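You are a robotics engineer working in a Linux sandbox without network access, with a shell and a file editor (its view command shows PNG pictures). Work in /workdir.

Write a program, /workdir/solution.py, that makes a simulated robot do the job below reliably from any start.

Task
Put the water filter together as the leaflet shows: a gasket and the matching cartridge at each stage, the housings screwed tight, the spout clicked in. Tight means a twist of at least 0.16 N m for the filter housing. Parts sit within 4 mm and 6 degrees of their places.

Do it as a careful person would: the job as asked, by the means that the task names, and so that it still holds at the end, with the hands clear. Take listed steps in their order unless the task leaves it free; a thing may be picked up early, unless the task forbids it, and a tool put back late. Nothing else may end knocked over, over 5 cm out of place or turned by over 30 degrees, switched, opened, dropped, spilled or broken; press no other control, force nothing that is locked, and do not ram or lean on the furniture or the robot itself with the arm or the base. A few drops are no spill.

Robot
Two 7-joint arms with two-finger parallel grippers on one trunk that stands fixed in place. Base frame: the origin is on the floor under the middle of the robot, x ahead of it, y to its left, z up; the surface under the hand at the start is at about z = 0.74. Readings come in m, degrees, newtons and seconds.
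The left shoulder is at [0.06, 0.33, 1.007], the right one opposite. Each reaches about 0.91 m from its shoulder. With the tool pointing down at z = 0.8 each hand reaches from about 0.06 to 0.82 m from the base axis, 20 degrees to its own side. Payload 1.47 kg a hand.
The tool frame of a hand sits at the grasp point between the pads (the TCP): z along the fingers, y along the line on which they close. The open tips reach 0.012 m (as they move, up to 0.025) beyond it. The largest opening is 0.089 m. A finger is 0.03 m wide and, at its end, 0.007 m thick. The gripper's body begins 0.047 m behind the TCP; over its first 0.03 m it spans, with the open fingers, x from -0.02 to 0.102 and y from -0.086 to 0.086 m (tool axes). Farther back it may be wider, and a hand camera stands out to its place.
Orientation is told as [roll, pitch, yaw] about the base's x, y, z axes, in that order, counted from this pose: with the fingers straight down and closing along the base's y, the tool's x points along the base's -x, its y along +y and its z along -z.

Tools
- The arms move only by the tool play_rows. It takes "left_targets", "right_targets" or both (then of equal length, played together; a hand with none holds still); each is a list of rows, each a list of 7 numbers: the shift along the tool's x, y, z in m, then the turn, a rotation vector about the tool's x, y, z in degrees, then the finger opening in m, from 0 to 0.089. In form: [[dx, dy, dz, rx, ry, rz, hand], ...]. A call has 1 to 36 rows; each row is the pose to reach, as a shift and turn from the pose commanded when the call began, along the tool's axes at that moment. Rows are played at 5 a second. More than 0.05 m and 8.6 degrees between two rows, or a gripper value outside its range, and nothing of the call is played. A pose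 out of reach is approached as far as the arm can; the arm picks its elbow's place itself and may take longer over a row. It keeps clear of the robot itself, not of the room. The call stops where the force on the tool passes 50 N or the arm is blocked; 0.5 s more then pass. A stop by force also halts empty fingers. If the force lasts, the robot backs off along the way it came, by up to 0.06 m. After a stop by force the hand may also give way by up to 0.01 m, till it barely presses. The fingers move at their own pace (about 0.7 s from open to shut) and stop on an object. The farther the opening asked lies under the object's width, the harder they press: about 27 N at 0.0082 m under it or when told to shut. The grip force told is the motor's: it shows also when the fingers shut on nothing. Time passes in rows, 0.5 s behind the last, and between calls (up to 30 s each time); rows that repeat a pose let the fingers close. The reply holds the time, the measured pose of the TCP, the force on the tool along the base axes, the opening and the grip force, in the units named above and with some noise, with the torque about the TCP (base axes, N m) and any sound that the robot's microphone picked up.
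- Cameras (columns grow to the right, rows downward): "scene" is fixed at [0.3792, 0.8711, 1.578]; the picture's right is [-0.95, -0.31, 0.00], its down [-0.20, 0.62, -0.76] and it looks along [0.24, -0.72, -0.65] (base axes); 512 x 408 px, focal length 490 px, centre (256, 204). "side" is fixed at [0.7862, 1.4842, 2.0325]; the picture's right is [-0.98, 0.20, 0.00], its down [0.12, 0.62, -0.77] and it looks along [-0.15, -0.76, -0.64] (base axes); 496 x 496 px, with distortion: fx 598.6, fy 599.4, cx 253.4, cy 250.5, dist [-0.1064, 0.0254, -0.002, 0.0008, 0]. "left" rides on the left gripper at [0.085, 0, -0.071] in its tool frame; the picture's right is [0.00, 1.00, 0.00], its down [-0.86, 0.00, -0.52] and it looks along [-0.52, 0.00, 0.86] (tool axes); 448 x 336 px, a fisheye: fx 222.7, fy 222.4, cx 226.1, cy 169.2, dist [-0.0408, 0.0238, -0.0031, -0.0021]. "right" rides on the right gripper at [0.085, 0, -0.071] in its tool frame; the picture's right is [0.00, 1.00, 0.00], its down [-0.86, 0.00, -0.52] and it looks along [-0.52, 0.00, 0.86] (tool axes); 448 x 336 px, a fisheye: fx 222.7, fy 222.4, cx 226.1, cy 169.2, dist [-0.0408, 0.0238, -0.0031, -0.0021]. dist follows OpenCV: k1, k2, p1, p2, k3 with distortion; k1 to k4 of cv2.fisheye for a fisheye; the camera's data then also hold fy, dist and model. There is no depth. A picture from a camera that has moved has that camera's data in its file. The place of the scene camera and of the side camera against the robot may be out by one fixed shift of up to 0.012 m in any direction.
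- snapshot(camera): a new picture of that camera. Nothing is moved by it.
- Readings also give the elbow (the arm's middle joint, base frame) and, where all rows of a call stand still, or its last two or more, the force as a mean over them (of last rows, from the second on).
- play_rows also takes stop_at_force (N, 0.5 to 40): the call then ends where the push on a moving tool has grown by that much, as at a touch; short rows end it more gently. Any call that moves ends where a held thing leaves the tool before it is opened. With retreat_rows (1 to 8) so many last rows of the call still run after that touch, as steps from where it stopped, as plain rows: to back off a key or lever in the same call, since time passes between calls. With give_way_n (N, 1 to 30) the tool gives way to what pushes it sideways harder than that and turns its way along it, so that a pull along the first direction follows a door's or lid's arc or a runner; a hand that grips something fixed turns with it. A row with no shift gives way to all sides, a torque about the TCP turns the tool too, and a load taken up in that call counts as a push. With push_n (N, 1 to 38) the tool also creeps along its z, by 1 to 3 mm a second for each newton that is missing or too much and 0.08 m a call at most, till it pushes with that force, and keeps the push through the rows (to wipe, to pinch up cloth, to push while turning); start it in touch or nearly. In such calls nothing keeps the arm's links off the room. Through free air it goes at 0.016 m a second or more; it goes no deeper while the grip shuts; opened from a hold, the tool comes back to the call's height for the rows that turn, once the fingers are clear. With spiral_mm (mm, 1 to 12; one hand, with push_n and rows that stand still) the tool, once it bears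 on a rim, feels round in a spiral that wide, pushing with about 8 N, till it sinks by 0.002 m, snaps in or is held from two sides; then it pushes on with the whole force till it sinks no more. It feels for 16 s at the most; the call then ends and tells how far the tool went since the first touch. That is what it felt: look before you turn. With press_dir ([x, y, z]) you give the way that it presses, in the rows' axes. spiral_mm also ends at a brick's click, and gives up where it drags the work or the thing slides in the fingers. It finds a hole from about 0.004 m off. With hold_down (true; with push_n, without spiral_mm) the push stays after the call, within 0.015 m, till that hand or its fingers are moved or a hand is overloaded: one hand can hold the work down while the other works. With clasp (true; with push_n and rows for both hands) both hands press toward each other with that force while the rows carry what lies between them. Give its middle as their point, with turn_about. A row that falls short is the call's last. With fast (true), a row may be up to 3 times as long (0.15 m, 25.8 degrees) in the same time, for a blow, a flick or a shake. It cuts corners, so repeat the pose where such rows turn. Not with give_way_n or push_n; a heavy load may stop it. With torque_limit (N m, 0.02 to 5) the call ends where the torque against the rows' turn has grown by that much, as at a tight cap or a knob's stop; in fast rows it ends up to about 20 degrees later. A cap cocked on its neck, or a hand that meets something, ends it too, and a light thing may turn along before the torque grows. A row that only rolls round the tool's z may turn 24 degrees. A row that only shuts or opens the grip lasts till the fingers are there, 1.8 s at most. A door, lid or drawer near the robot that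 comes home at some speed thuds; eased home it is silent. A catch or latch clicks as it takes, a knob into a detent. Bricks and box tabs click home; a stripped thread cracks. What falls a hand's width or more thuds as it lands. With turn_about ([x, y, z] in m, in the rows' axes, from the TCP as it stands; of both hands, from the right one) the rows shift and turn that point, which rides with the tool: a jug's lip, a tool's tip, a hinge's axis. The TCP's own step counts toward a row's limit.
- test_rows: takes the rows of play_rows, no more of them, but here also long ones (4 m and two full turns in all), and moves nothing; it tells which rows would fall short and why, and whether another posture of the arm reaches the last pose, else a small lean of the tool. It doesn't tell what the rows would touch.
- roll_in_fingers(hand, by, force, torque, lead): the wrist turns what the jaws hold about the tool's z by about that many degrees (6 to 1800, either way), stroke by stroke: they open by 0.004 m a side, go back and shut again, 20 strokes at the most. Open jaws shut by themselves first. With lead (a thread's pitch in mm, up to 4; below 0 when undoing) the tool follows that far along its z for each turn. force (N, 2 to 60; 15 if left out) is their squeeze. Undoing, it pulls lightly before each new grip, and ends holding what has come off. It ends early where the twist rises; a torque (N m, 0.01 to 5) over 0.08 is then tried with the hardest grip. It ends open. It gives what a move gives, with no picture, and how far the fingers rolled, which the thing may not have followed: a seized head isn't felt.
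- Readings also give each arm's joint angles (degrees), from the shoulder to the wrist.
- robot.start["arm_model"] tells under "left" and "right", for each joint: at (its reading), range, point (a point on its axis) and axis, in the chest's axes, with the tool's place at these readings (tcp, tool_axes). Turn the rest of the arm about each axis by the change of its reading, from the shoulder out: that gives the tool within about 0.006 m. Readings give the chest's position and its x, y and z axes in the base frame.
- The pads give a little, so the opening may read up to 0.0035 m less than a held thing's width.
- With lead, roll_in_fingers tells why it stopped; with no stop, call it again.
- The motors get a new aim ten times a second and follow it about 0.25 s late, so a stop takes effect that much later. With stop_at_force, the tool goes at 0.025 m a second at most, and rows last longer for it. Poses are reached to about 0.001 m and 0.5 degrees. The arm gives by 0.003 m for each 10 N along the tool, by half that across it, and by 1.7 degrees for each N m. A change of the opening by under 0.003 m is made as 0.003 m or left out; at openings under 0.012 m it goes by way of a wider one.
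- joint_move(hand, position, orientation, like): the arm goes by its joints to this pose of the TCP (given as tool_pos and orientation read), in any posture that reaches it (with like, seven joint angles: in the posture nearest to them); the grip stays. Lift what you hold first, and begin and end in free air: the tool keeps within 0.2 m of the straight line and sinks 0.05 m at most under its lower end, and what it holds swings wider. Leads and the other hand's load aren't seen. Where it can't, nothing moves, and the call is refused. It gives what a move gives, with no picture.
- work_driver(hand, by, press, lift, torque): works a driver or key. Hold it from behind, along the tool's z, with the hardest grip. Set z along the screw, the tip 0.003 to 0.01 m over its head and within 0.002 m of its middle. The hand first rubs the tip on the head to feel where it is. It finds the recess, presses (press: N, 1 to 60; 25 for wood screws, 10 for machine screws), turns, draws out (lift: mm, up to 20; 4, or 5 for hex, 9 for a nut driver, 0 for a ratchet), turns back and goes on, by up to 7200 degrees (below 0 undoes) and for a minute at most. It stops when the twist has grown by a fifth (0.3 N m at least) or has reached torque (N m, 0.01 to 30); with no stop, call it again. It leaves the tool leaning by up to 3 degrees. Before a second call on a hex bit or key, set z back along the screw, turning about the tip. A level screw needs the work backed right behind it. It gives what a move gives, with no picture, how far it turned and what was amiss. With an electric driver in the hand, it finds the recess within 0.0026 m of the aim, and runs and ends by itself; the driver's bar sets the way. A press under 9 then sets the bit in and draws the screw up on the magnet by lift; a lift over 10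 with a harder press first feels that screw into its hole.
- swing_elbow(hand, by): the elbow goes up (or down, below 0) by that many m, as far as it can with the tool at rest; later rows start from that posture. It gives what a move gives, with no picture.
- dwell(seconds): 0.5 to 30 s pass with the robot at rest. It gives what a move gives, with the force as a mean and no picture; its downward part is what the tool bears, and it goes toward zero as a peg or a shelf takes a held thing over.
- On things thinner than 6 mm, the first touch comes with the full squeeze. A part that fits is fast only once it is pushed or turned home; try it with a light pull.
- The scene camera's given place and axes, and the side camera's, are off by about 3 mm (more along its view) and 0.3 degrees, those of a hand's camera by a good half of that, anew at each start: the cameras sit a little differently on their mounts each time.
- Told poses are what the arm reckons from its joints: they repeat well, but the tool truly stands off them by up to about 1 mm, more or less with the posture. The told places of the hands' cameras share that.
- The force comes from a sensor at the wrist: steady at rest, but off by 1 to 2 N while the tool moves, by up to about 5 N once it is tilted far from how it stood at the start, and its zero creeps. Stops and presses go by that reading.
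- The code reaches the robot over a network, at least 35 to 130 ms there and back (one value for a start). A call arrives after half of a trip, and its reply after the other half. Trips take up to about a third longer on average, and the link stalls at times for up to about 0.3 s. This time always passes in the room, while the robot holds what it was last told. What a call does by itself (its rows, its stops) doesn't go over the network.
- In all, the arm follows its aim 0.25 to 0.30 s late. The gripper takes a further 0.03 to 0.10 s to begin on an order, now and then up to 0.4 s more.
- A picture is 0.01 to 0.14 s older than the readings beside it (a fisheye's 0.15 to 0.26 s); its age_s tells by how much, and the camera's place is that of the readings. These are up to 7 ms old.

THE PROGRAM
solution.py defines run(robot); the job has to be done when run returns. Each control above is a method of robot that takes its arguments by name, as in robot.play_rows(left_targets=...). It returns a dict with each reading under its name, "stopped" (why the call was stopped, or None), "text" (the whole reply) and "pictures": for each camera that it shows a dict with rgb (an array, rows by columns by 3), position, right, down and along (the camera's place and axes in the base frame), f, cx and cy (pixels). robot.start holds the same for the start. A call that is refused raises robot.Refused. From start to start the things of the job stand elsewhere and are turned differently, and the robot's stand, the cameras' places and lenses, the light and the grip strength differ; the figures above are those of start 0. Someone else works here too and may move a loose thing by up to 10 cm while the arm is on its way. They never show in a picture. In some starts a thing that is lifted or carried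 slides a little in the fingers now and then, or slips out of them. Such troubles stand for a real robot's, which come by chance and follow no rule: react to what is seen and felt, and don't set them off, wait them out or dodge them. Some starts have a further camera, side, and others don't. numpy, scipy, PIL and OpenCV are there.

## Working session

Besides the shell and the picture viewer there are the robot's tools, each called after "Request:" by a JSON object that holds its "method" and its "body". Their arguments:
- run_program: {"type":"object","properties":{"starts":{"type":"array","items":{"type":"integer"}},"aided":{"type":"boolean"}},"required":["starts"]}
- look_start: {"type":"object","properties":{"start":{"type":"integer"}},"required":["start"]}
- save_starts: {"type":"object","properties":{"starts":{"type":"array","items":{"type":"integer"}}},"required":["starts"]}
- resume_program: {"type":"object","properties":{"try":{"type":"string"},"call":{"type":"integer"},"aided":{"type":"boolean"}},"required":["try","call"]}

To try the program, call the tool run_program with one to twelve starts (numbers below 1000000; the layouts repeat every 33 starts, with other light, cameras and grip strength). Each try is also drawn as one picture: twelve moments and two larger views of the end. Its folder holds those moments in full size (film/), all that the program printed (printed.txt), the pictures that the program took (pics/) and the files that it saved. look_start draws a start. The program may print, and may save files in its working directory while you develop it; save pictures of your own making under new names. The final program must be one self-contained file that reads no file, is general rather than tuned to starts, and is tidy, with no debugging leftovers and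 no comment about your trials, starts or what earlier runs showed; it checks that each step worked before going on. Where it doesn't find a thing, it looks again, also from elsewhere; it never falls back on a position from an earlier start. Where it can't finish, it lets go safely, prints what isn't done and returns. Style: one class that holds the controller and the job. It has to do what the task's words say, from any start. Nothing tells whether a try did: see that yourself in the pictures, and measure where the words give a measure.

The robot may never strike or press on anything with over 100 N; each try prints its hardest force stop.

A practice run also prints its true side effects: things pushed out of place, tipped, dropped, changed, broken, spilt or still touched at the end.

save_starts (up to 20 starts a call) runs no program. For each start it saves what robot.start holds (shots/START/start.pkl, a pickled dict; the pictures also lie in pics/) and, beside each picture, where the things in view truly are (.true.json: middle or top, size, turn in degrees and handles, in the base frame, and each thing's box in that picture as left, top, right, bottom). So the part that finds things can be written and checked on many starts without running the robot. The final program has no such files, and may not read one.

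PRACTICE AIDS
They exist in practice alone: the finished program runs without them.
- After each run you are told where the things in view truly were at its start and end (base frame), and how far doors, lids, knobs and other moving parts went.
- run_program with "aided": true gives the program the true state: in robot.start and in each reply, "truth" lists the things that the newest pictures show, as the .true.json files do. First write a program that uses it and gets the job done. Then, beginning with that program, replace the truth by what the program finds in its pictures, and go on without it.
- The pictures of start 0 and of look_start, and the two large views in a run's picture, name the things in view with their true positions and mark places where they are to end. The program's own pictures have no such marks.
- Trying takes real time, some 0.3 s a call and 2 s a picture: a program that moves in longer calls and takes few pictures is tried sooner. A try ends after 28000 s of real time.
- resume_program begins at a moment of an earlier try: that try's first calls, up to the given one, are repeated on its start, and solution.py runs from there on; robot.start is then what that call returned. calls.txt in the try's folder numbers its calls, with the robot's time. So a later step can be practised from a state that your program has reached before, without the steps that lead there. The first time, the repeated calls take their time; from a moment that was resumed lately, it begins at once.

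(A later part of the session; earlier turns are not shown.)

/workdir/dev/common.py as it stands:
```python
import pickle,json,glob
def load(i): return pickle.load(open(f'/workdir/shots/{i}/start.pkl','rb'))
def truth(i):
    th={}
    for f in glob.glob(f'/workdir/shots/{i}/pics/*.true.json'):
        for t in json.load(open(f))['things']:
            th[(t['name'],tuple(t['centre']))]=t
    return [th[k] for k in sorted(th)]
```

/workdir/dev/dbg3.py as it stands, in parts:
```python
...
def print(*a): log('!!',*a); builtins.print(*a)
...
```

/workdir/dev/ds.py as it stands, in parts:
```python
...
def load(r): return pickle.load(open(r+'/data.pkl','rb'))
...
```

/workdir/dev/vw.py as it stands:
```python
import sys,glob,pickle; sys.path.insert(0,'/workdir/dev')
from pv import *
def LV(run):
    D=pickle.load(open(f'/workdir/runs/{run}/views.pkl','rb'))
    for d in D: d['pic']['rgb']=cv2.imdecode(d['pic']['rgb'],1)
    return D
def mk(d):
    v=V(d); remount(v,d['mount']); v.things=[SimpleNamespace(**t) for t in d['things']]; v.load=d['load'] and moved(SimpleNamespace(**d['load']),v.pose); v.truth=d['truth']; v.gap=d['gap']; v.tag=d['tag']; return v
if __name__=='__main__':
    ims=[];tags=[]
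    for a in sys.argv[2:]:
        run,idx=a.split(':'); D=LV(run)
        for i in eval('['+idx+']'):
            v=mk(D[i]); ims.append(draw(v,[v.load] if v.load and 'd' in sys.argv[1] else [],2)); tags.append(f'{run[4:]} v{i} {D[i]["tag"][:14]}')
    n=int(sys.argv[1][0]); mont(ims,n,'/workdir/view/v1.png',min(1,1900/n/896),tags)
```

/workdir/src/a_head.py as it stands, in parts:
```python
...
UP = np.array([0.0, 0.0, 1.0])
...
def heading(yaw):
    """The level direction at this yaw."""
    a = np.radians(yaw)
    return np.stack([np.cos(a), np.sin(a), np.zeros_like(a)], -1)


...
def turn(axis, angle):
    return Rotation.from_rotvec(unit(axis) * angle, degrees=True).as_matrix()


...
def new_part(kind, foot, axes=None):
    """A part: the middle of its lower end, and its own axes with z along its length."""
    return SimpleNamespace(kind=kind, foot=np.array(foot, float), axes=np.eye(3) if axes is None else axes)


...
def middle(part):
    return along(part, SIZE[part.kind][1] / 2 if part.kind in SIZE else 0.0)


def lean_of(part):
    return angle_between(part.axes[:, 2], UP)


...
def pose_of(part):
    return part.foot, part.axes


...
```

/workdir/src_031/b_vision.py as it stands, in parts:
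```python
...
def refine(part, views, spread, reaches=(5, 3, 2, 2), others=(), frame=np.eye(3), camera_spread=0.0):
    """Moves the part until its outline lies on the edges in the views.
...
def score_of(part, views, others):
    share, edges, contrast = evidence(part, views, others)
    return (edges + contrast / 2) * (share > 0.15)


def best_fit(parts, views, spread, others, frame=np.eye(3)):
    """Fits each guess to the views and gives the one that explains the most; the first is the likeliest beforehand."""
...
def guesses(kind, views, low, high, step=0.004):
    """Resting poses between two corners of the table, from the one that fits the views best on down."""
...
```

```bash
cd /workdir && cat dev/mock.py && ls runs | tail -30 && tail -60 solution.py
```

```text
import sys,time,glob; sys.path.insert(0,'/workdir/dev')
import common
exec(''.join(open(f).read() for f in sorted(glob.glob('/workdir/src/[a-f]_*.py'))))
np.set_printoptions(precision=3,suppress=True,linewidth=220)
def wrapped(a): return (a+180)%360-180
class Rob:
    class Refused(Exception): pass
    def __init__(s,st):
        s.start={k:v for k,v in st.items() if k!='pictures'}; s.r=dict(s.start); s.t=0
    def test_rows(s,**k): return {'text':'ok'}
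    def play_rows(s,**k):
        h='left' if 'left_targets' in k else 'right'; R=np.array(k[h+'_targets']); assert len(R)<=36
        d=np.diff(np.vstack([np.zeros(7),R]),axis=0); assert np.linalg.norm(d[:,:3],axis=1).max()<0.05
        rot=Rotation.from_rotvec(np.vstack([np.zeros(3),R[:,3:6]]),degrees=True); assert np.degrees((rot[:-1].inv()*rot[1:]).magnitude()).max()<8.6
        c=s.c; p,F=c.pose(h); tw=c.twist_now(h)
        for row in R:
            q=p+F@row[:3]; G=F@Rotation.from_rotvec(row[3:6],degrees=True).as_matrix(); tw+=wrapped(c.twist(h,q,G)-tw)
        s.set(h,q,G,tw); s.t+=0.2*len(R)+0.8
        g=R[-1,6]; w={v[1]:v[2] for v in OPENINGS.values()}; s.r[h+'_finger_gap']=0.054 if g==0.032 and abs(q[0]-0.645)<0.02 and q[2]<0.825 and c.load[h] and abs(q[1]-c.table_middle)<0.14 else w.get(g,g); s.r[h+'_finger_force']=(3 if g==0.032 else 20)*(g in w)
        return dict(s.r,stopped=None,text='',time_s=s.t,heard='snap')
    def set(s,h,q,G,tw):
        s.r[h+'_tool_pos']=q; s.r[h+'_orientation']=Rotation.from_matrix(G@FINGERS_DOWN).as_euler('xyz',degrees=True); s.r[h+'_joint angles']=[0,0,0,90,0,65,(tw-180)*(1 if h=='left' else -1)]
    def roll_in_fingers(s,**k): s.t+=80; return dict(s.r,stopped='the twist at the wrist rose to the torque asked for',text='',**{'fingers rolled':1080})
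class M(FilterAssembler):
    def look(s,h): return 1
    def check_base(s,h): return [1]
    def touch(s,h,level):
        s.shift(h,(level-s.held(h).foot[2])*UP); return 0.
    def locate(s,p,v): return True
    def inspect_load(s,h): return True
    def load_has_shifted(s,h,v): return False
    def seen_at(s,k,y,v): return s.seat(k,y)
    def sits(s,p,y): return True
    def survey(s): s.cartridges=list(CARTRIDGES)
    def lower(s,h,z,*a,**k):
        kind=s.load[h].kind; return super().lower(h,max(z,TABLE if z<TABLE else HEIGHTS[kind][1]),*a,**k)
    def close_on(s,h,kind,p,F):
        s.out.append('%s%s:%d'%(kind[0],h[0].upper(),angle_between(F[:,2],-UP))); super().close_on(h,kind,p,F)
    def set_down(s,h): s.out.append('RELAY(%d)'%angle_between(s.load[h].axes[:,2],-UP)); super().set_down(h)
    def travel(s,h,p,F,**k):
        ok=super().travel(h,p,F,**k)
        if not ok: s.out.append('x')
        return ok
def world(i,rng):
    T=common.truth(i); out=[]
    for t in T:
        n=t['name']; c=np.array(t['centre'],float); k=next((k for k in SIZE if k in n),None)
        if k=='spout':
            p=new_part(k,at_height(c,0.743)+0.031*heading(t['yaw']+90),turn(UP,t['yaw']+90)@turn([0,-1,0],2)); ax=turn(UP,t['yaw']+90); out+=[p,new_part('tray',p.foot-ax@SPOUT_HOLDER,ax)]
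        elif k=='gasket': out.append(new_part(k,at_height(c,RIB_TOP),turn(UP,t['yaw']+90)))
        elif k and t['tilt']<45: out.append(new_part(k,at_height(c,TRAY_FLOOR)))
        elif k: out.append(('L',k,c,t['yaw']))
    G=[p for p in out if getattr(p,'kind','')=='gasket']; m=np.mean([g.foot for g in G],0); out.append(new_part('tray',at_height(m,TABLE)+G[0].axes@[0.038,0,0],G[0].axes))
    P=[p for p in out if not isinstance(p,tuple)]
    for _,k,c,yaw in [p for p in out if isinstance(p,tuple)]:
        for _ in range(500):
            ax=turn(UP,rng.uniform(0,360) if len(sys.argv)>2 else yaw)@turn([0,-1,0],90); p=new_part(k,c-ax[:,2]*0.0605,ax); sp=part_spheres(p)
            if len(sys.argv)<3 or all((distance_to(q,sp[:,:3])-sp[:,3]).min()>(-0.003 if q.kind=='tray' else 0.003) for q in P): break
        P.append(p)
    return P
BY={0:-.012,1:-.012,2:.088,3:.088,4:.088,8:.088,9:.038,11:.038,12:-.062,15:.088,16:.038,17:-.112,18:-.062,19:.038,31:-.112,32:-.062}
if __name__=='__main__':
  for i in eval(sys.argv[1]):
    rng=np.random.default_rng(i+1000*int(sys.argv[2]) if len(sys.argv)>2 else i)
    r=Rob(common.load(i)); c=M(r); r.c=c; c.out=[]; c.loose=world(i,rng); c.table_middle=BY.get(i,-.012); c.base=new_part('base',[.645,c.table_middle,TABLE])
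    L=[round(bearing(p.axes[:,2])) for p in c.loose if lean_of(p)>45]
    t=time.process_time()
    try: c.assemble()
    except RuntimeError as e: c.out.append('FAIL '+str(e))
    print(i,L,'t %d cpu %d'%(r.t,time.process_time()-t),*c.out,flush=True)
029_start41
029_start45
029_start83
030_start14
030_start140
030_start17
030_start45
031_start150
031_start153
031_start154
031_start155
031_start157
031_start158
031_start160
031_start162
031_start163
031_start164
031_start167
031_start178
032_start164
033_start178
034_start178
035_start178
036_start0
036_start154
036_start164
036_start17
036_start178
036_start41
037_start178
        return ok
    def travel(s,hand,p,frame,**k):
        s.nc=0; ok=super().travel(hand,p,frame,**k)
        if not ok or s.nc: log('  ',s.t(),'travel ok' if ok else 'TRAVEL FAILED',hand,mm(p),frame[:,2],'tw %d lag %.1f cannot %d'%(s.twist(hand,p,frame),s.lag(hand),s.nc),s.J(hand))
        return ok
    def straighten(s,hand):
        a=s.J(hand); super().straighten(hand); log('  ',s.t(),'STRAIGHTEN',hand,a,s.J(hand))
    def attempt(s,step,*a):
        s.tag=step.__name__+str(a); log(s.t(),s.tag,'cpu %d'%time.process_time())
        s.states[s.ncall]=pickle.dumps({k:v for k,v in vars(s).items() if k not in('robot','views','states','readings','truth','steps')})
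        return super().attempt(step,*a)
    def close_on(s,hand,kind,p,frame):
        try: super().close_on(hand,kind,p,frame)
        finally: log('  ',s.t(),'grip',hand,kind,'lean %d twist %d'%(angle_between(frame[:,2],-UP),s.twist(hand,p,frame)),'gap',s.gap(hand),s.squeeze(hand),'miss',mm(s.pose(hand)[0]-p),'Fz',s.readings[hand+'_wrist_force'][2])
    def lower(s,hand,z,*a,**k):
        r=super().lower(hand,z,*a,**k); log('  ',s.t(),'lower to',mm(z),'got',mm(s.held(hand).foot),'F',s.readings[hand+'_wrist_force'],'gap',s.gap(hand),s.squeeze(hand),'lean %d twist %d'%(angle_between(s.aim[hand][1][:,2],-UP),s.twist_now(hand))); return r
    def inspect_load(s,hand):
        a=s.load[hand]; r=super().inspect_load(hand); b=s.load[hand]
        log('     in hand change',r,mm(b.foot-a.foot),np.degrees(Rotation.from_matrix(b.axes@a.axes.T).as_rotvec())); return r
    def fit_load(s,hand,view,slides,swings,play):
        l,sc=super().fit_load(hand,view,slides,swings,play); p=moved(l,s.pose(hand)); log('       fit_load v%d'%(len(s.views)-1),len(slides),len(swings),'score %.2f'%sc,s.err(p)); return l,sc
    def set_down(s,hand):
        log('  ',s.t(),'SET DOWN'); return super().set_down(hand)
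    def scan(s,*a,**k):
        log('  ',s.t(),'scan',a,k); return super().scan(*a,**k)
def go(s,f):
    t0=time.time()
    try: f()
    except Exception: log(traceback.format_exc()); builtins.print('CRASHED')
    finally: log(s.t(),'real %d'%(time.time()-t0)); pickle.dump(s.views,open('views.pkl','wb')); pickle.dump(s.states,open('states.pkl','wb'))
def run(robot):
    s=Dbg(robot); go(s,s.assemble)

import base64
STATE=b'gASVGA0AAAAAAAB9lCiMA2FpbZR9lCiMBGxlZnSUjBZudW1weS5fY29yZS5tdWx0aWFycmF5lIwMX3JlY29uc3RydWN0lJOUjAVudW1weZSMB25kYXJyYXmUk5RLAIWUQwFilIeUUpQoSwFLA4WUaAeMBWR0eXBllJOUjAJmOJSJiIeUUpQoSwOMATyUTk5OSv////9K/////0sAdJRiiUMYUlnvFbVF4T/AebbXn0qoPxBwRglyLOw/lHSUYmgGaAlLAIWUaAuHlFKUKEsBSwNLA4aUaBOJQ0hm/Ffoerbrvz3miUHPllI90Nz/////3z8AAAAAAHdVPSKA/////+8/AAAAAAAAAABSo//////fv2bo////dkU9Mi5Y6Hq267+UdJRihpSMBXJpZ2h0lGgGaAlLAIWUaAuHlFKUKEsBSwOFlGgTiUMYCtejcD0K1z/hehSuR+Hav6RwPQrXo/A/lHSUYmgGaAlLAIWUaAuHlFKUKEsBSwNLA4aUaBOJQ0i8bV06m9/dPwH00oDRTOw/AAAAAAAAAAAfE9OA0UzsP+NMXTqb392/AAAAAAAAAAAAAAAAAAAAAAAAAAAAAAAA0Nz/////77+UdJRihpR1jAdvcGVuaW5nlH2UKGgDRz+2yLQ5WBBiaB9HP7bItDlYEGJ1jARsb2FklH2UKGgDTmgfTnWMCG1vdW50aW5nlH2UKGgDaAZoCUsAhZRoC4eUUpQoSwFLBoWUaBOJQzB5VgohaX1Xv5/uDS9qSRG/FOFUOpPCUT/k+plhi21WP1xaPobhYTK/4hUwoi7FTT+UdJRiaB9oBmgJSwCFlGgLh5RSlChLAUsGhZRoE4lDMEZYjkqt3zq/oNJc5pKzHD8OzTu1SSxIv/Xw0jOUU2E/lseMnmFFRL8hWKEaL3dBv5R0lGJ1jAx0YWJsZV9taWRkbGWUaASMBnNjYWxhcpSTlGgTQwhgdBZaqyqKv5SGlFKUjARiYXNllIwFdHlwZXOUjA9TaW1wbGVOYW1lc3BhY2WUk5QpUpR9lCiMBGtpbmSUaEWMBGZvb3SUaAZoCUsAhZRoC4eUUpQoSwFLA4WUaBOJQxglceDWZpzkP4+x8kzT44u/rkfhehSu5z+UdJRijARheGVzlGgGaAlLAIWUaAuHlFKUKEsBSwNLA4aUaBOJQ0gzDJ/5/f/vPyGtFdKWxFY/AAAAAAAAAAAhrRXSlsRWvzMMn/n9/+8/AAAAAAAAAAAAAAAAAAAAAAAAAAAAAAAA////////7z+UdJRidWKMBWxvb3NllF2UKGhIKVKUfZQoaEuMBHRyYXmUaExoBmgJSwCFlGgLh5RSlChLAUsDhZRoE4lDGO3xcJaSh+Y/TrQxpGAb1D+xR+F6FK7nP5R0lGJoU2gGaAlLAIWUaAuHlFKUKEsBSwNLA4aUaBOJQ0iPuIDM6//vP5sM4MJt+nE/1rJDugP/ZbyZDODCbfpxv5C4gMzr/+8/08Y8bcBYgzyzaCdH6lVmPIfGxGeGUoO8////////7z+UdJRidWJoSClSlH2UKGhLaF5oTGgGaAlLAIWUaAuHlFKUKEsBSwOFlGgTiUMYyyfCBI2m5j/utWS8R/HUv61H4XoUruc/lHSUYmhTaAZoCUsAhZRoC4eUUpQoSwFLA0sDhpRoE4lDSL5VgLov/+8/foLCh83cjD+G4/Ufa/x+PH6CwofN3Iy/v1WAui//7z8nN/E/A+ZMvOHi1sipCH+8nAn6pfFmSTwBAAAAAADwP5R0lGJ1YmhIKVKUfZQoaEuMB2hvdXNpbmeUaExoBmgJSwCFlGgLh5RSlChLAUsDhZRoE4lDGKRFYG0CO+Q/o9LJ9QAm278O+C8qELjoP5R0lGJoU2gGaAlLAIWUaAuHlFKUKEsBSwNLA4aUaBOJQ0gOBh3eFIJ3P9NlS/QYh7q/z+l4XMPT7z8wLy5aOt9iv3zNpg3j0++/9C+vV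1SGur8S3y3l1//vP7WsCn0XzFu/JBx/e/1beL+UdJRidWJoSClSlH2UKGhLaHtoTGgGaAlLAIWUaAuHlFKUKEsBSwOFlGgTiUMYLGefxEeb5z+Q9vQqPQnVv0/C4qN1zuc/lHSUYmhTaAZoCUsAhZRoC4eUUpQoSwFLA0sDhpRoE4lDSL5VgLov/+8/fYLCh83cjD9wAp7Lj2JjPH2CwofN3Iy/v1WAui//7z8oTLpKEqyDPF+DTsssRmK8XEx6QQ69g7wBAAAAAADwP5R0lGJ1YmhIKVKUfZQoaEtoe2hMaAZoCUsAhZRoC4eUUpQoSwFLA4WUaBOJQxgeFIYIA1DlP3rwW4yAUM6/ED1QPH676D+UdJRiaFNoBmgJSwCFlGgLh5RSlChLAUsDSwOGlGgTiUNIta0jKm/WYD9PMOMW4rm9P/kO2UuRyO8/FR5sY/8XXb+7SvKFkcjvvyBU2vMfur0/8eaGQ/j/7z+Df6Q9VWdgv2xS3fuwEV6/lHSUYnViaEgpUpR9lChoS4wGZ2Fza2V0lGhMaAZoCUsAhZRoC4eUUpQoSwFLA4WUaBOJQxiGSTAAZjblPxXlKogfxdk/HBk0bXAY6D+UdJRiaFNoBmgJSwCFlGgLh5RSlChLAUsDSwOGlGgTiUNIj7iAzOv/7z+bDODCbfpxP0HEvuT8LGO8mQzgwm36cb+QuIDM6//vP/Co4LV4YII8okSGUIl/YzyXvDYgCluCvP///////+8/lHSUYnViaEgpUpR9lChoS2imaExoBmgJSwCFlGgLh5RSlChLAUsDhZRoE4lDGE1oV49WM+U/W/2VGnMh1D/RDYPhhxjoP5R0lGJoU2gGaAlLAIWUaAuHlFKUKEsBSwNLA4aUaBOJQ0iPuIDM6//vP5sM4MJt+nE/XfY3PUH8XryZDODCbfpxv5C4gMzr/+8/De9p318rhzz8gPqBc8xfPKkxGR/3Joe8////////7z+UdJRidWJoSClSlH2UKGhLaKZoTGgGaAlLAIWUaAuHlFKUKEsBSwOFlGgTiUMYS7VttaMw5T/oPXXp8xLNP0Av8XB8GOg/lHSUYmhTaAZoCUsAhZRoC4eUUpQoSwFLA0sDhpRoE4lDSI+4gMzr/+8/mwzgwm36cT8GgZ1xuiVZvJkM4MJt+nG/kLiAzOv/7z9W4tEK+QyFPO44Ta/k4lk8ai3SimMJhbz////////vP5R0lGJ1YmhIKVKUfZQoaEuMCHNlZGltZW50lGhMaAZoCUsAhZRoC4eUUpQoSwFLA4WUaBOJQxgQets0iHbnP/QqmJmnANI/Ba469ebO5z+UdJRiaFNoBmgJSwCFlGgLh5RSlChLAUsDSwOGlGgTiUNIj7iAzOv/7z+eDODCbfpxP8yXopgDjHA8nAzgwm36cb+QuIDM6//vP3FPcZ90nIE8aGbPY2VkcLx55ddhtaWBvP///////+8/lHSUYnViaEgpUpR9lChoS4wGY2FyYm9ulGhMaAZoCUsAhZRoC4eUUpQoSwFLA4WUaBOJQxjJgfg4adznP7nnssmZ+sw/sVBJK9bO5z+UdJRiaFNoBmgJSwCFlGgLh5RSlChLAUsDSwOGlGgTiUNIj7iAzOv/7z+fDODCbfpxP7VW32TrYXc8nQzgwm36cb+QuIDM6//vP4Wto1vHKYc8BQIFw84td7zm5oC+2zaHvP///////+8/lHSUYnViaEgpUpR9lChoS4wHbWluZXJhbJRoTGgGaAlLAIWUaAuHlFKUKEsBSwOFlGgTiUMYGEtdtSvj5z+i6OAqG7fZP4Cbq5bRzuc/lHSUYmhTaAZoCUsAhZRoC4eUUpQoSwFLA0sDhpRoE4lDSI+4gMzr/+8/nAzgwm36cT/9+DEvOYRbvJoM4MJt+nG/kLiAzOv/7z8a36wYs62FPDbGxbgGR1w8bG7JA8iphbz////////vP5R0lGJ1YmhIKVKUfZQoaEuMBXNwb3V0lGhMaAZoCUsAhZRoC4eUUpQoSwFLA4WUaBOJQxj2Yxp+KxflP0gqQEPkCNK/yGD/gsPI5z+UdJRiaFNoBmgJSwCFlGgLh5RSlChLAUsDSwOGlGgTiUNIF2UIpv/67z+gp85+E/ORPzKRDLKs8p6/h9Av2lc6kr+Y+qBsY/7vP+BbVXJv64G/4hM/5+jInj/ANMlVsQKDP/FoWbDx++8/lHSUYnViZYwGZml0dGVklF2UjApjYXJ0cmlkZ2VzlF2UKGjRaOBo72WMCWxhc3Rfc2VlbpRoBmgJSwCFlGgLh5RSlChLAUsDhZRoE4lDGAAAAAAAAAAAAAAAAAAAAAAAAAAAAAAAAJR0lGKMBnJvbGxlZJR9lChHP741P3ztkWhHAAAAAAAAAABHP564UeuFHrhHAAAAA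AAAAABHv62yLQ5WBBlHAAAAAAAAAAB1jAVoZWFyZJSMAJSMA3RhZ5SMDmZpdF9nYXNrZXQoMiwplIwFbmNhbGyUSzuMAnR2lEsAjAJuY5RLAHUu'
class X(Dbg):
    def z(s,tag):
        h='right'; T=[t for t in s.truth if 'gasket' in t['name']]
        log(tag,'tcp',mm(s.pose(h)[0]),'gap',s.gap(h),s.squeeze(h),'F',s.readings[h+'_wrist_force'],'tips',mm(s.pose(h)[0][2]-tip_reach(s.gap(h))),[(mm(t['centre']),t['tilt']) for t in T if t['centre'][1]<0.1])
    def experiment(s):
        h='right'; s.aim={k:s.pose(k) for k in HANDS}; s.loose=[t for t in s.loose if t.kind!='gasket']
        fr=tool_frame(bearing(-s.pose(h)[1][:,0])); ring=np.array([0.503,-0.118,0.740]); wall=ring+0.022*fr[:,1]
        s.opening[h]=0.022; s.glide(h,at_height(wall,0.8),fr,rest=3); s.settle(h,at_height(wall,0.775),fr)
        s.shift(h,-0.02*UP,step=0.002,stop_at_force=3); s.look(h); s.z('touch ring')
        s.set_fingers(h,0.0,rest=4); s.look(h); s.z('shut')
        s.load[h]=moved(new_part('gasket',ring),inverse(s.pose(h)))
        s.shift(h,0.03*UP,step=0.01,rest=2); s.look(h); s.z('lift')
        s.inspect_load(h); log(mm(s.load[h].foot))
        y=STAGES[2]
        log(s.hover(h,s.berth('gasket',y))); s.z('hover'); s.inspect_load(h); log(mm(s.load[h].foot))
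        s.settle(h,*s.upright_at(h,s.on_base(y,0.81)))
        s.lower(h,0.78); s.look(h); s.z('down')
        s.load[h]=None; s.set_fingers(h,0.018); s.look(h); s.z('open'); s.withdraw(h); s.look(h); s.z('away')

def run(robot):
    s=X(robot); vars(s).update(pickle.loads(base64.b64decode(STATE)))
    for k,v in vars(X(robot)).items(): vars(s).setdefault(k,v)
    S=s.steps(); names=[x[1].__name__+str(tuple(x[2:])) for x in S]
    S=S[names.index(s.tag):][:getattr(s,'NSTEPS',99)]; s.steps=lambda:S
    go(s,getattr(s,'experiment',s.assemble))
```

```bash
cd /workdir && cat runs/037_start178/log.txt | cut -c1-220; diff src_031/e_handling.py src/e_handling.py; diff src_031/d_seeing.py src/d_seeing.py; python3 - <<'E'
import pickle
C=pickle.load(open('dev/q18.pkl','rb'))
for run,i,v,t in C: print(run,i,t['centre'],t['tilt'])
E
cat dev/pv.py | head -60
```

```text
touch ring tcp [524.7 -123.8 765.0] gap 0.022 0.0 F [0.2, -0.6, 0.6] tips [740.0] [('[503.0 -118.0 742.0]', 180)]
shut tcp [524.8 -123.8 765.0] gap 0.0108 20.2 F [0.3, -0.5, 0.2] tips [740.0] [('[503.0 -119.0 743.0]', 179)]
lift tcp [524.6 -124.0 795.2] gap 0.0108 19.9 F [0.5, -0.4, 0.2] tips [770.2] [('[503.0 -119.0 773.0]', 179)]
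       fit_load v3 3 5 score 1.41 err [-0.0 0.8 -0.1] tilt 0.7/179
     in hand change True [0.1 0.2 -0.7] [ 0.1 -0.7  0. ]
[-0.0 -22.3 24.4]
     v4 base OK 1 ev 0.43 0.95 0.94 sc 1.42 [644.7 -13.6 740.0] err [-0.3 -1.6 0.0] tilt 0.0/0 yaw -0.1/0.0
True
hover tcp [665.5 -78.0 859.0] gap 0.0108 20.1 F [0.5, -0.2, 0.4] tips [834.0] [('[643.0 -73.0 837.0]', 179)]
       fit_load v5 3 5 score 1.44 err [0.1 1.2 -0.2] tilt 0.1/179
     in hand change True [0.0 0.0 -0.1] [ 0.1 -0.1  0. ]
[-0.0 -22.2 24.3]
   158/85 lower to [780.0] got [645.4 -72.2 796.3] F [1.9, -1.2, 1.2] gap 0.0108 20.4 lean 0 twist 232
down tcp [666.8 -78.4 820.6] gap 0.0108 20.4 F [1.9, -1.2, 1.2] tips [795.6] [('[645.0 -73.0 798.0]', 179)]
open tcp [666.1 -77.9 822.1] gap 0.0176 0.0 F [1.5, -1.5, 2.9] tips [797.1] [('[646.0 -72.0 783.0]', 163)]
away tcp [665.2 -78.5 880.9] gap 0.018 0.0 F [0.4, -0.4, 0.5] tips [855.9] [('[646.0 -72.0 783.0]', 163)]
162/90 real 56
9,10c9,10
<         ways = [0 * UP, rise / 2 * UP, rise * UP, -0.03 * frame[:, 2], -0.06 * frame[:, 2]]
<         room = self.clearance([(p + way, frame) for way in ways], gripper_spheres(OPENINGS[kind][0]), ignore).min()
---
>         poses = [(p + way, frame) for way in (0, rise / 2 * UP, rise * UP, -0.03 * frame[:, 2], -0.06 * frame[:, 2])]
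>         room = self.clearance(hand, poses, gripper_spheres(OPENINGS[kind][0]), ignore).min()
13c13,15
<         return (2500 * max(0.0, 0.012 - room) + 25 * crosswise ** 2
---
>         setbacks = sum(who == hand and np.linalg.norm(place - p) < 0.15 and np.trace(axes.T @ frame) > 2.8
>                        for who, place, axes in self.setbacks)
>         return (2500 * max(0.0, 0.012 - room) + 25 * crosswise ** 2 + 15 * setbacks
91a94,102
>     def skim(self, hand, shut):
>         """Sets the fingertips down and shuts them along the surface; they reach out as they shut, so the hand rises."""
>         fingers, wide = self.aim[hand][1][:, 2], self.opening[hand]
>         self.shift(hand, 0.007 * fingers, step=0.002, stop_at_force=3)
>         tips = self.aim[hand][0] + tip_reach(wide) * fingers
>         for opening in np.linspace(wide, shut, 5)[1:]:
>             self.opening[hand] = opening
>             self.glide(hand, tips - tip_reach(opening) * fingers, rest=1, stop_at_force=15)
> 
97a109,110
>         if kind == "gasket":
>             self.skim(hand, shut)
025_start116 38 [0.656, 0.297, 0.751] 11
025_start116 45 [0.657, 0.303, 0.751] 11
031_start154 36 [0.524, 0.313, 0.742] 0
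031_start178 25 [0.503, -0.118, 0.742] 180
031_start178 32 [0.505, -0.118, 0.742] 180
031_start178 60 [0.506, -0.119, 0.742] 180
036_start0 60 [0.636, 0.378, 0.754] 2
036_start154 38 [0.634, 0.283, 0.755] 1
036_start154 45 [0.647, 0.191, 0.754] 178
036_start154 45 [0.647, 0.191, 0.754] 178
036_start164 60 [0.648, 0.319, 0.752] 12
036_start164 65 [0.648, 0.319, 0.752] 12
036_start17 32 [0.645, -0.078, 0.784] 19
036_start17 49 [0.634, 0.272, 0.755] 1
036_start178 25 [0.646, 0.023, 0.784] 19
036_start178 60 [0.633, 0.372, 0.755] 1
036_start41 62 [0.658, 0.48, 0.752] 12
036_start41 67 [0.658, 0.48, 0.752] 12
import sys,time; sys.path.insert(0,'/workdir/dev')
from ds import *
exec(open('/workdir/src/a_head.py').read()+open('/workdir/src/b_vision.py').read())
np.set_printoptions(precision=3,suppress=True,linewidth=220)
def V(d):
    v=new_view(d['pic'],d['pose'],d['gap']); v.hand=d['hand']; return v
def cmap(v):
    m=v.maps; im=m['white'][...,None]*[255,255,255]+m['green'][...,None]*[0,160,0]+m['red'][...,None]*[255,0,0]+m['blue'][...,None]*[0,0,255]+m['black'][...,None]*[200,0,200]
    return im*(0.4+0.6*v.free[...,None])+(1-v.free[...,None])*40
def masked(v): return v.rgb*(0.6+0.4*v.free[...,None])+(1-v.free[...,None])*[0,0,70]
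def draw(v,parts,sc=2,shape=None,im=None):
    im=cv2.resize(np.clip(v.rgb if im is None else im,0,255).astype(np.uint8),None,fx=sc,fy=sc,interpolation=cv2.INTER_CUBIC)
    for p in parts:
        P,o,sh=outline(SHAPES[p.kind],p.foot,p.axes,v.eye)
        for u in project(v,P[sh]): cv2.circle(im,tuple(int(round(x*16)) for x in (u+0.5)*sc-0.5),16,(0,255,255),-1,cv2.LINE_AA,4)
    return im
def tbase(D):
    b=[t for t in alltruth(D) if 'base' in t['name']][0]; return new_part('base',at_height(b['centre'],TABLE))
def tparts(D):
    out=[]
    for t in alltruth(D):
        n=t['name']; c=np.array(t['centre'],float)
        k=next((k for k in list(SIZE)+['tray','base'] if k in n),None)
        if k is None: continue
        if k=='spout': p=new_part(k,at_height(c,t['foot_top_z'][0])+0.031*heading(t['yaw']+90),turn(UP,t['yaw']+90)@turn([0,-1,0],2))
        elif k in('tray','base'): p=new_part(k,at_height(c,TABLE),turn(UP,t['yaw']+90))
        else: p=new_part(k,c-UP*SIZE[k][1]/2)
        p.tilt=t['tilt']; out.append(p)
    return out
def calviews(D):
    vs=[V(d) for d in D]
    for v,d in zip(vs,D): v.tag=d['tag']
    for h in HANDS:
        b=tbase(D); c=[v for v in vs if v.hand==h and v.tag in('cal','find')]
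        m=refine(b,c,(.01,.01,.0007,.2,.2,3),reaches=(8,5,3,2,2),camera_spread=1)
        for v in vs:
            if v.hand==h and v.tag not in('cal','find'): remount(v,m)
    return vs
def ptilt(p): return angle_between(p.axes[:,2],UP)
def oldview(f):
    d=pickle.load(open('/workdir/runs/'+f+'.pkl','rb')); st=d['state']; e=np.array(d['pic']['position'])
    h=min(HANDS,key=lambda h:np.linalg.norm(e-st[h+'_tool_pos']))
    pose=(np.array(st[h+'_tool_pos']),Rotation.from_euler('xyz',st[h+'_orientation'],degrees=True).as_matrix()@FINGERS_DOWN)
    v=new_view(h,d['pic'],pose,st[h+'_finger_gap']); v.gap=st[h+'_finger_gap']; v.truth=d['truth']; return v
```

```bash
cd /workdir/dev && cat > q19.py <<'E'
import sys,pickle,time; sys.path.insert(0,'/workdir/dev')
from vw import *
C=pickle.load(open('q18.pkl','rb'))
def mm(v): return '['+' '.join('%5.1f'%(1000*x) for x in np.atleast_1d(v))+']'
for run,i,D,t in C:
    vs=[mk(d) for d in D]; c=np.array(t['centre'],float)
    others=[x for x in vs[-1].things if not (x.kind=='gasket' and np.linalg.norm(x.foot-c)<0.03)]
    G=[g for _,g in guesses('gasket',vs,c[:2]-0.1,c[:2]+0.1) if np.linalg.norm(middle(g)-c)<0.025][:2]
    out=[]
    for g in G[:1]:
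        a=new_part('gasket',*pose_of(g)); refine(a,vs,(0.005,0.005,0.003,4,4,6),others=others)
        out.append('one %s %4.1f sc %.2f'%(mm(middle(a)-c),lean_of(a),score_of(a,vs,others)))
        t0=time.process_time()
        P=[new_part('gasket',*pose_of(g))]+[new_part('gasket',g.foot+dz*UP,turn(heading(y),13)) for y in np.arange(0,360,60.) for dz in (0,)]
        b=best_fit(P,vs,(0.005,0.005,0.004,6,6,1),others)
        out.append('multi %s %4.1f sc %.2f t %.1f'%(mm(middle(b)-c),lean_of(b),score_of(b,vs,others),time.process_time()-t0))
        refine(b,vs,(0.005,0.005,0.004,6,6,1),others=others)
        out.append('again %s %4.1f sc %.2f'%(mm(middle(b)-c),lean_of(b),score_of(b,vs,others)))
    print(run[:3],run[9:],i,t['centre'][2],t['tilt'],'| g',mm(middle(G[0])-c) if G else None,*out,sep=' ')
E
python3 -W ignore q19.py
```

```text
025 116 38 0.751 11 | g [  0.0   4.0  -7.0] one [  0.3   0.9  -3.5]  9.3 sc 1.26 multi [  0.1   0.5  -2.5] 10.9 sc 1.31 t 0.4 again [ -0.0   0.1  -1.7] 11.8 sc 1.28
025 116 45 0.751 11 | g [  0.0   0.0  -7.0] one [ -0.3   0.3  -3.8] 10.2 sc 1.25 multi [ -0.4   0.1  -3.3] 11.1 sc 1.25 t 0.4 again [ -0.5  -0.2  -2.6] 12.0 sc 1.27
031 154 36 0.742 0 | g [  0.0   0.0   2.0] one [ -0.5   0.2   0.7]  0.4 sc 1.43 multi [ -0.6   0.2   0.7]  0.6 sc 1.43 t 0.3 again [ -0.6   0.2   0.5]  0.8 sc 1.43
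031 178 25 0.742 180 | g [  0.0   4.0   2.0] one [ -0.7   1.4  -0.3]  0.4 sc 1.48 multi [ -0.7   1.3  -0.5]  0.4 sc 1.48 t 0.4 again [ -0.7   0.9  -1.0]  0.2 sc 1.48
031 178 32 0.742 180 | g [  0.0   4.0   2.0] one [ -0.2   2.1   0.5]  0.6 sc 1.47 multi [ -0.2   2.0   0.4]  0.6 sc 1.47 t 0.5 again [ -0.2   1.8   0.0]  0.5 sc 1.47
031 178 60 0.742 180 | g [  0.0   4.0   2.0] one [ -0.8   1.5  -0.5]  0.4 sc 1.46 multi [ -0.8   1.3  -0.8]  0.4 sc 1.45 t 0.3 again [ -0.8   1.0  -1.2]  0.3 sc 1.46
036 0 60 0.754 2 | g [  0.0   0.0   1.0] one [  0.0   0.7   1.0]  1.7 sc 1.27 multi [  0.0   0.7   1.0]  2.0 sc 1.28 t 0.4 again [  0.0   0.7   0.9]  2.2 sc 1.27
036 154 38 0.755 1 | g [  0.0   0.0   0.0] one [  0.3  -0.2   0.2]  0.3 sc 1.33 multi [  0.3  -0.3   0.2]  0.6 sc 1.34 t 0.4 again [  0.3  -0.2   0.2]  0.6 sc 1.33
036 154 45 0.754 178 | g [  0.0   0.0   1.0] one [ -1.8  -0.9   2.5]  2.1 sc 1.18 multi [ -2.0  -1.1   2.9]  3.2 sc 1.19 t 0.4 again [ -2.4  -1.4   3.6]  4.1 sc 1.18
036 154 45 0.754 178 | g [  0.0   0.0   1.0] one [ -1.8  -0.9   2.5]  2.1 sc 1.18 multi [ -2.0  -1.1   2.9]  3.2 sc 1.19 t 0.4 again [ -2.4  -1.4   3.6]  4.1 sc 1.18
036 164 60 0.752 12 | g [  0.0   0.0   3.0] one [  1.4   2.0  -2.3]  6.1 sc 1.18 multi [  1.5   2.1  -2.9]  8.9 sc 1.22 t 0.4 again [  1.7   2.6  -3.6] 10.6 sc 1.21
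036 164 65 0.752 12 | g [  0.0   0.0   3.0] one [  0.9   1.4  -2.2]  6.0 sc 1.19 multi [  1.1   1.5  -2.5]  8.8 sc 1.21 t 0.4 again [  1.3   1.9  -3.2] 10.9 sc 1.24
036 17 32 0.784 19 | g [  0.0   0.0  -9.0] one [ -0.0  -1.0  -4.3]  5.7 sc 1.19 multi [ -0.2   0.1  -2.1] 14.2 sc 1.40 t 0.4 again [ -0.3   0.4  -1.6] 17.3 sc 1.39
036 17 49 0.755 1 | g [  0.0   0.0   0.0] one [ -0.8   0.1  -1.7]  1.5 sc 1.34 multi [ -0.8   0.2  -1.8]  1.8 sc 1.34 t 0.4 again [ -0.8   0.2  -2.0]  2.0 sc 1.34
036 178 25 0.784 19 | g [  0.0   0.0  -9.0] one [  1.3  -2.1  -6.6]  2.6 sc 1.03 multi [  0.4  -0.4  -3.3] 17.0 sc 1.24 t 0.4 again [ -0.2   0.3  -1.4] 19.5 sc 1.30
036 178 60 0.755 1 | g [  0.0   0.0   0.0] one [  0.5  -0.4  -2.1]  0.9 sc 1.30 multi [  0.5  -0.4  -2.2]  1.1 sc 1.31 t 0.4 again [  0.5  -0.3  -2.4]  1.4 sc 1.31
036 41 62 0.752 12 | g [  0.0   4.0  -8.0] one [ -0.0   1.0  -3.7]  5.7 sc 1.24 multi [ -0.1   0.4  -2.2]  8.7 sc 1.28 t 0.4 again [ -0.2  -0.2  -1.0] 10.5 sc 1.30
036 41 67 0.752 12 | g [  0.0   4.0  -8.0] one [ -0.6   0.3  -3.2]  5.0 sc 1.18 multi [ -0.6  -0.2  -1.2]  9.6 sc 1.26 t 0.4 again [ -0.7  -0.7   0.0] 12.0 sc 1.25
```

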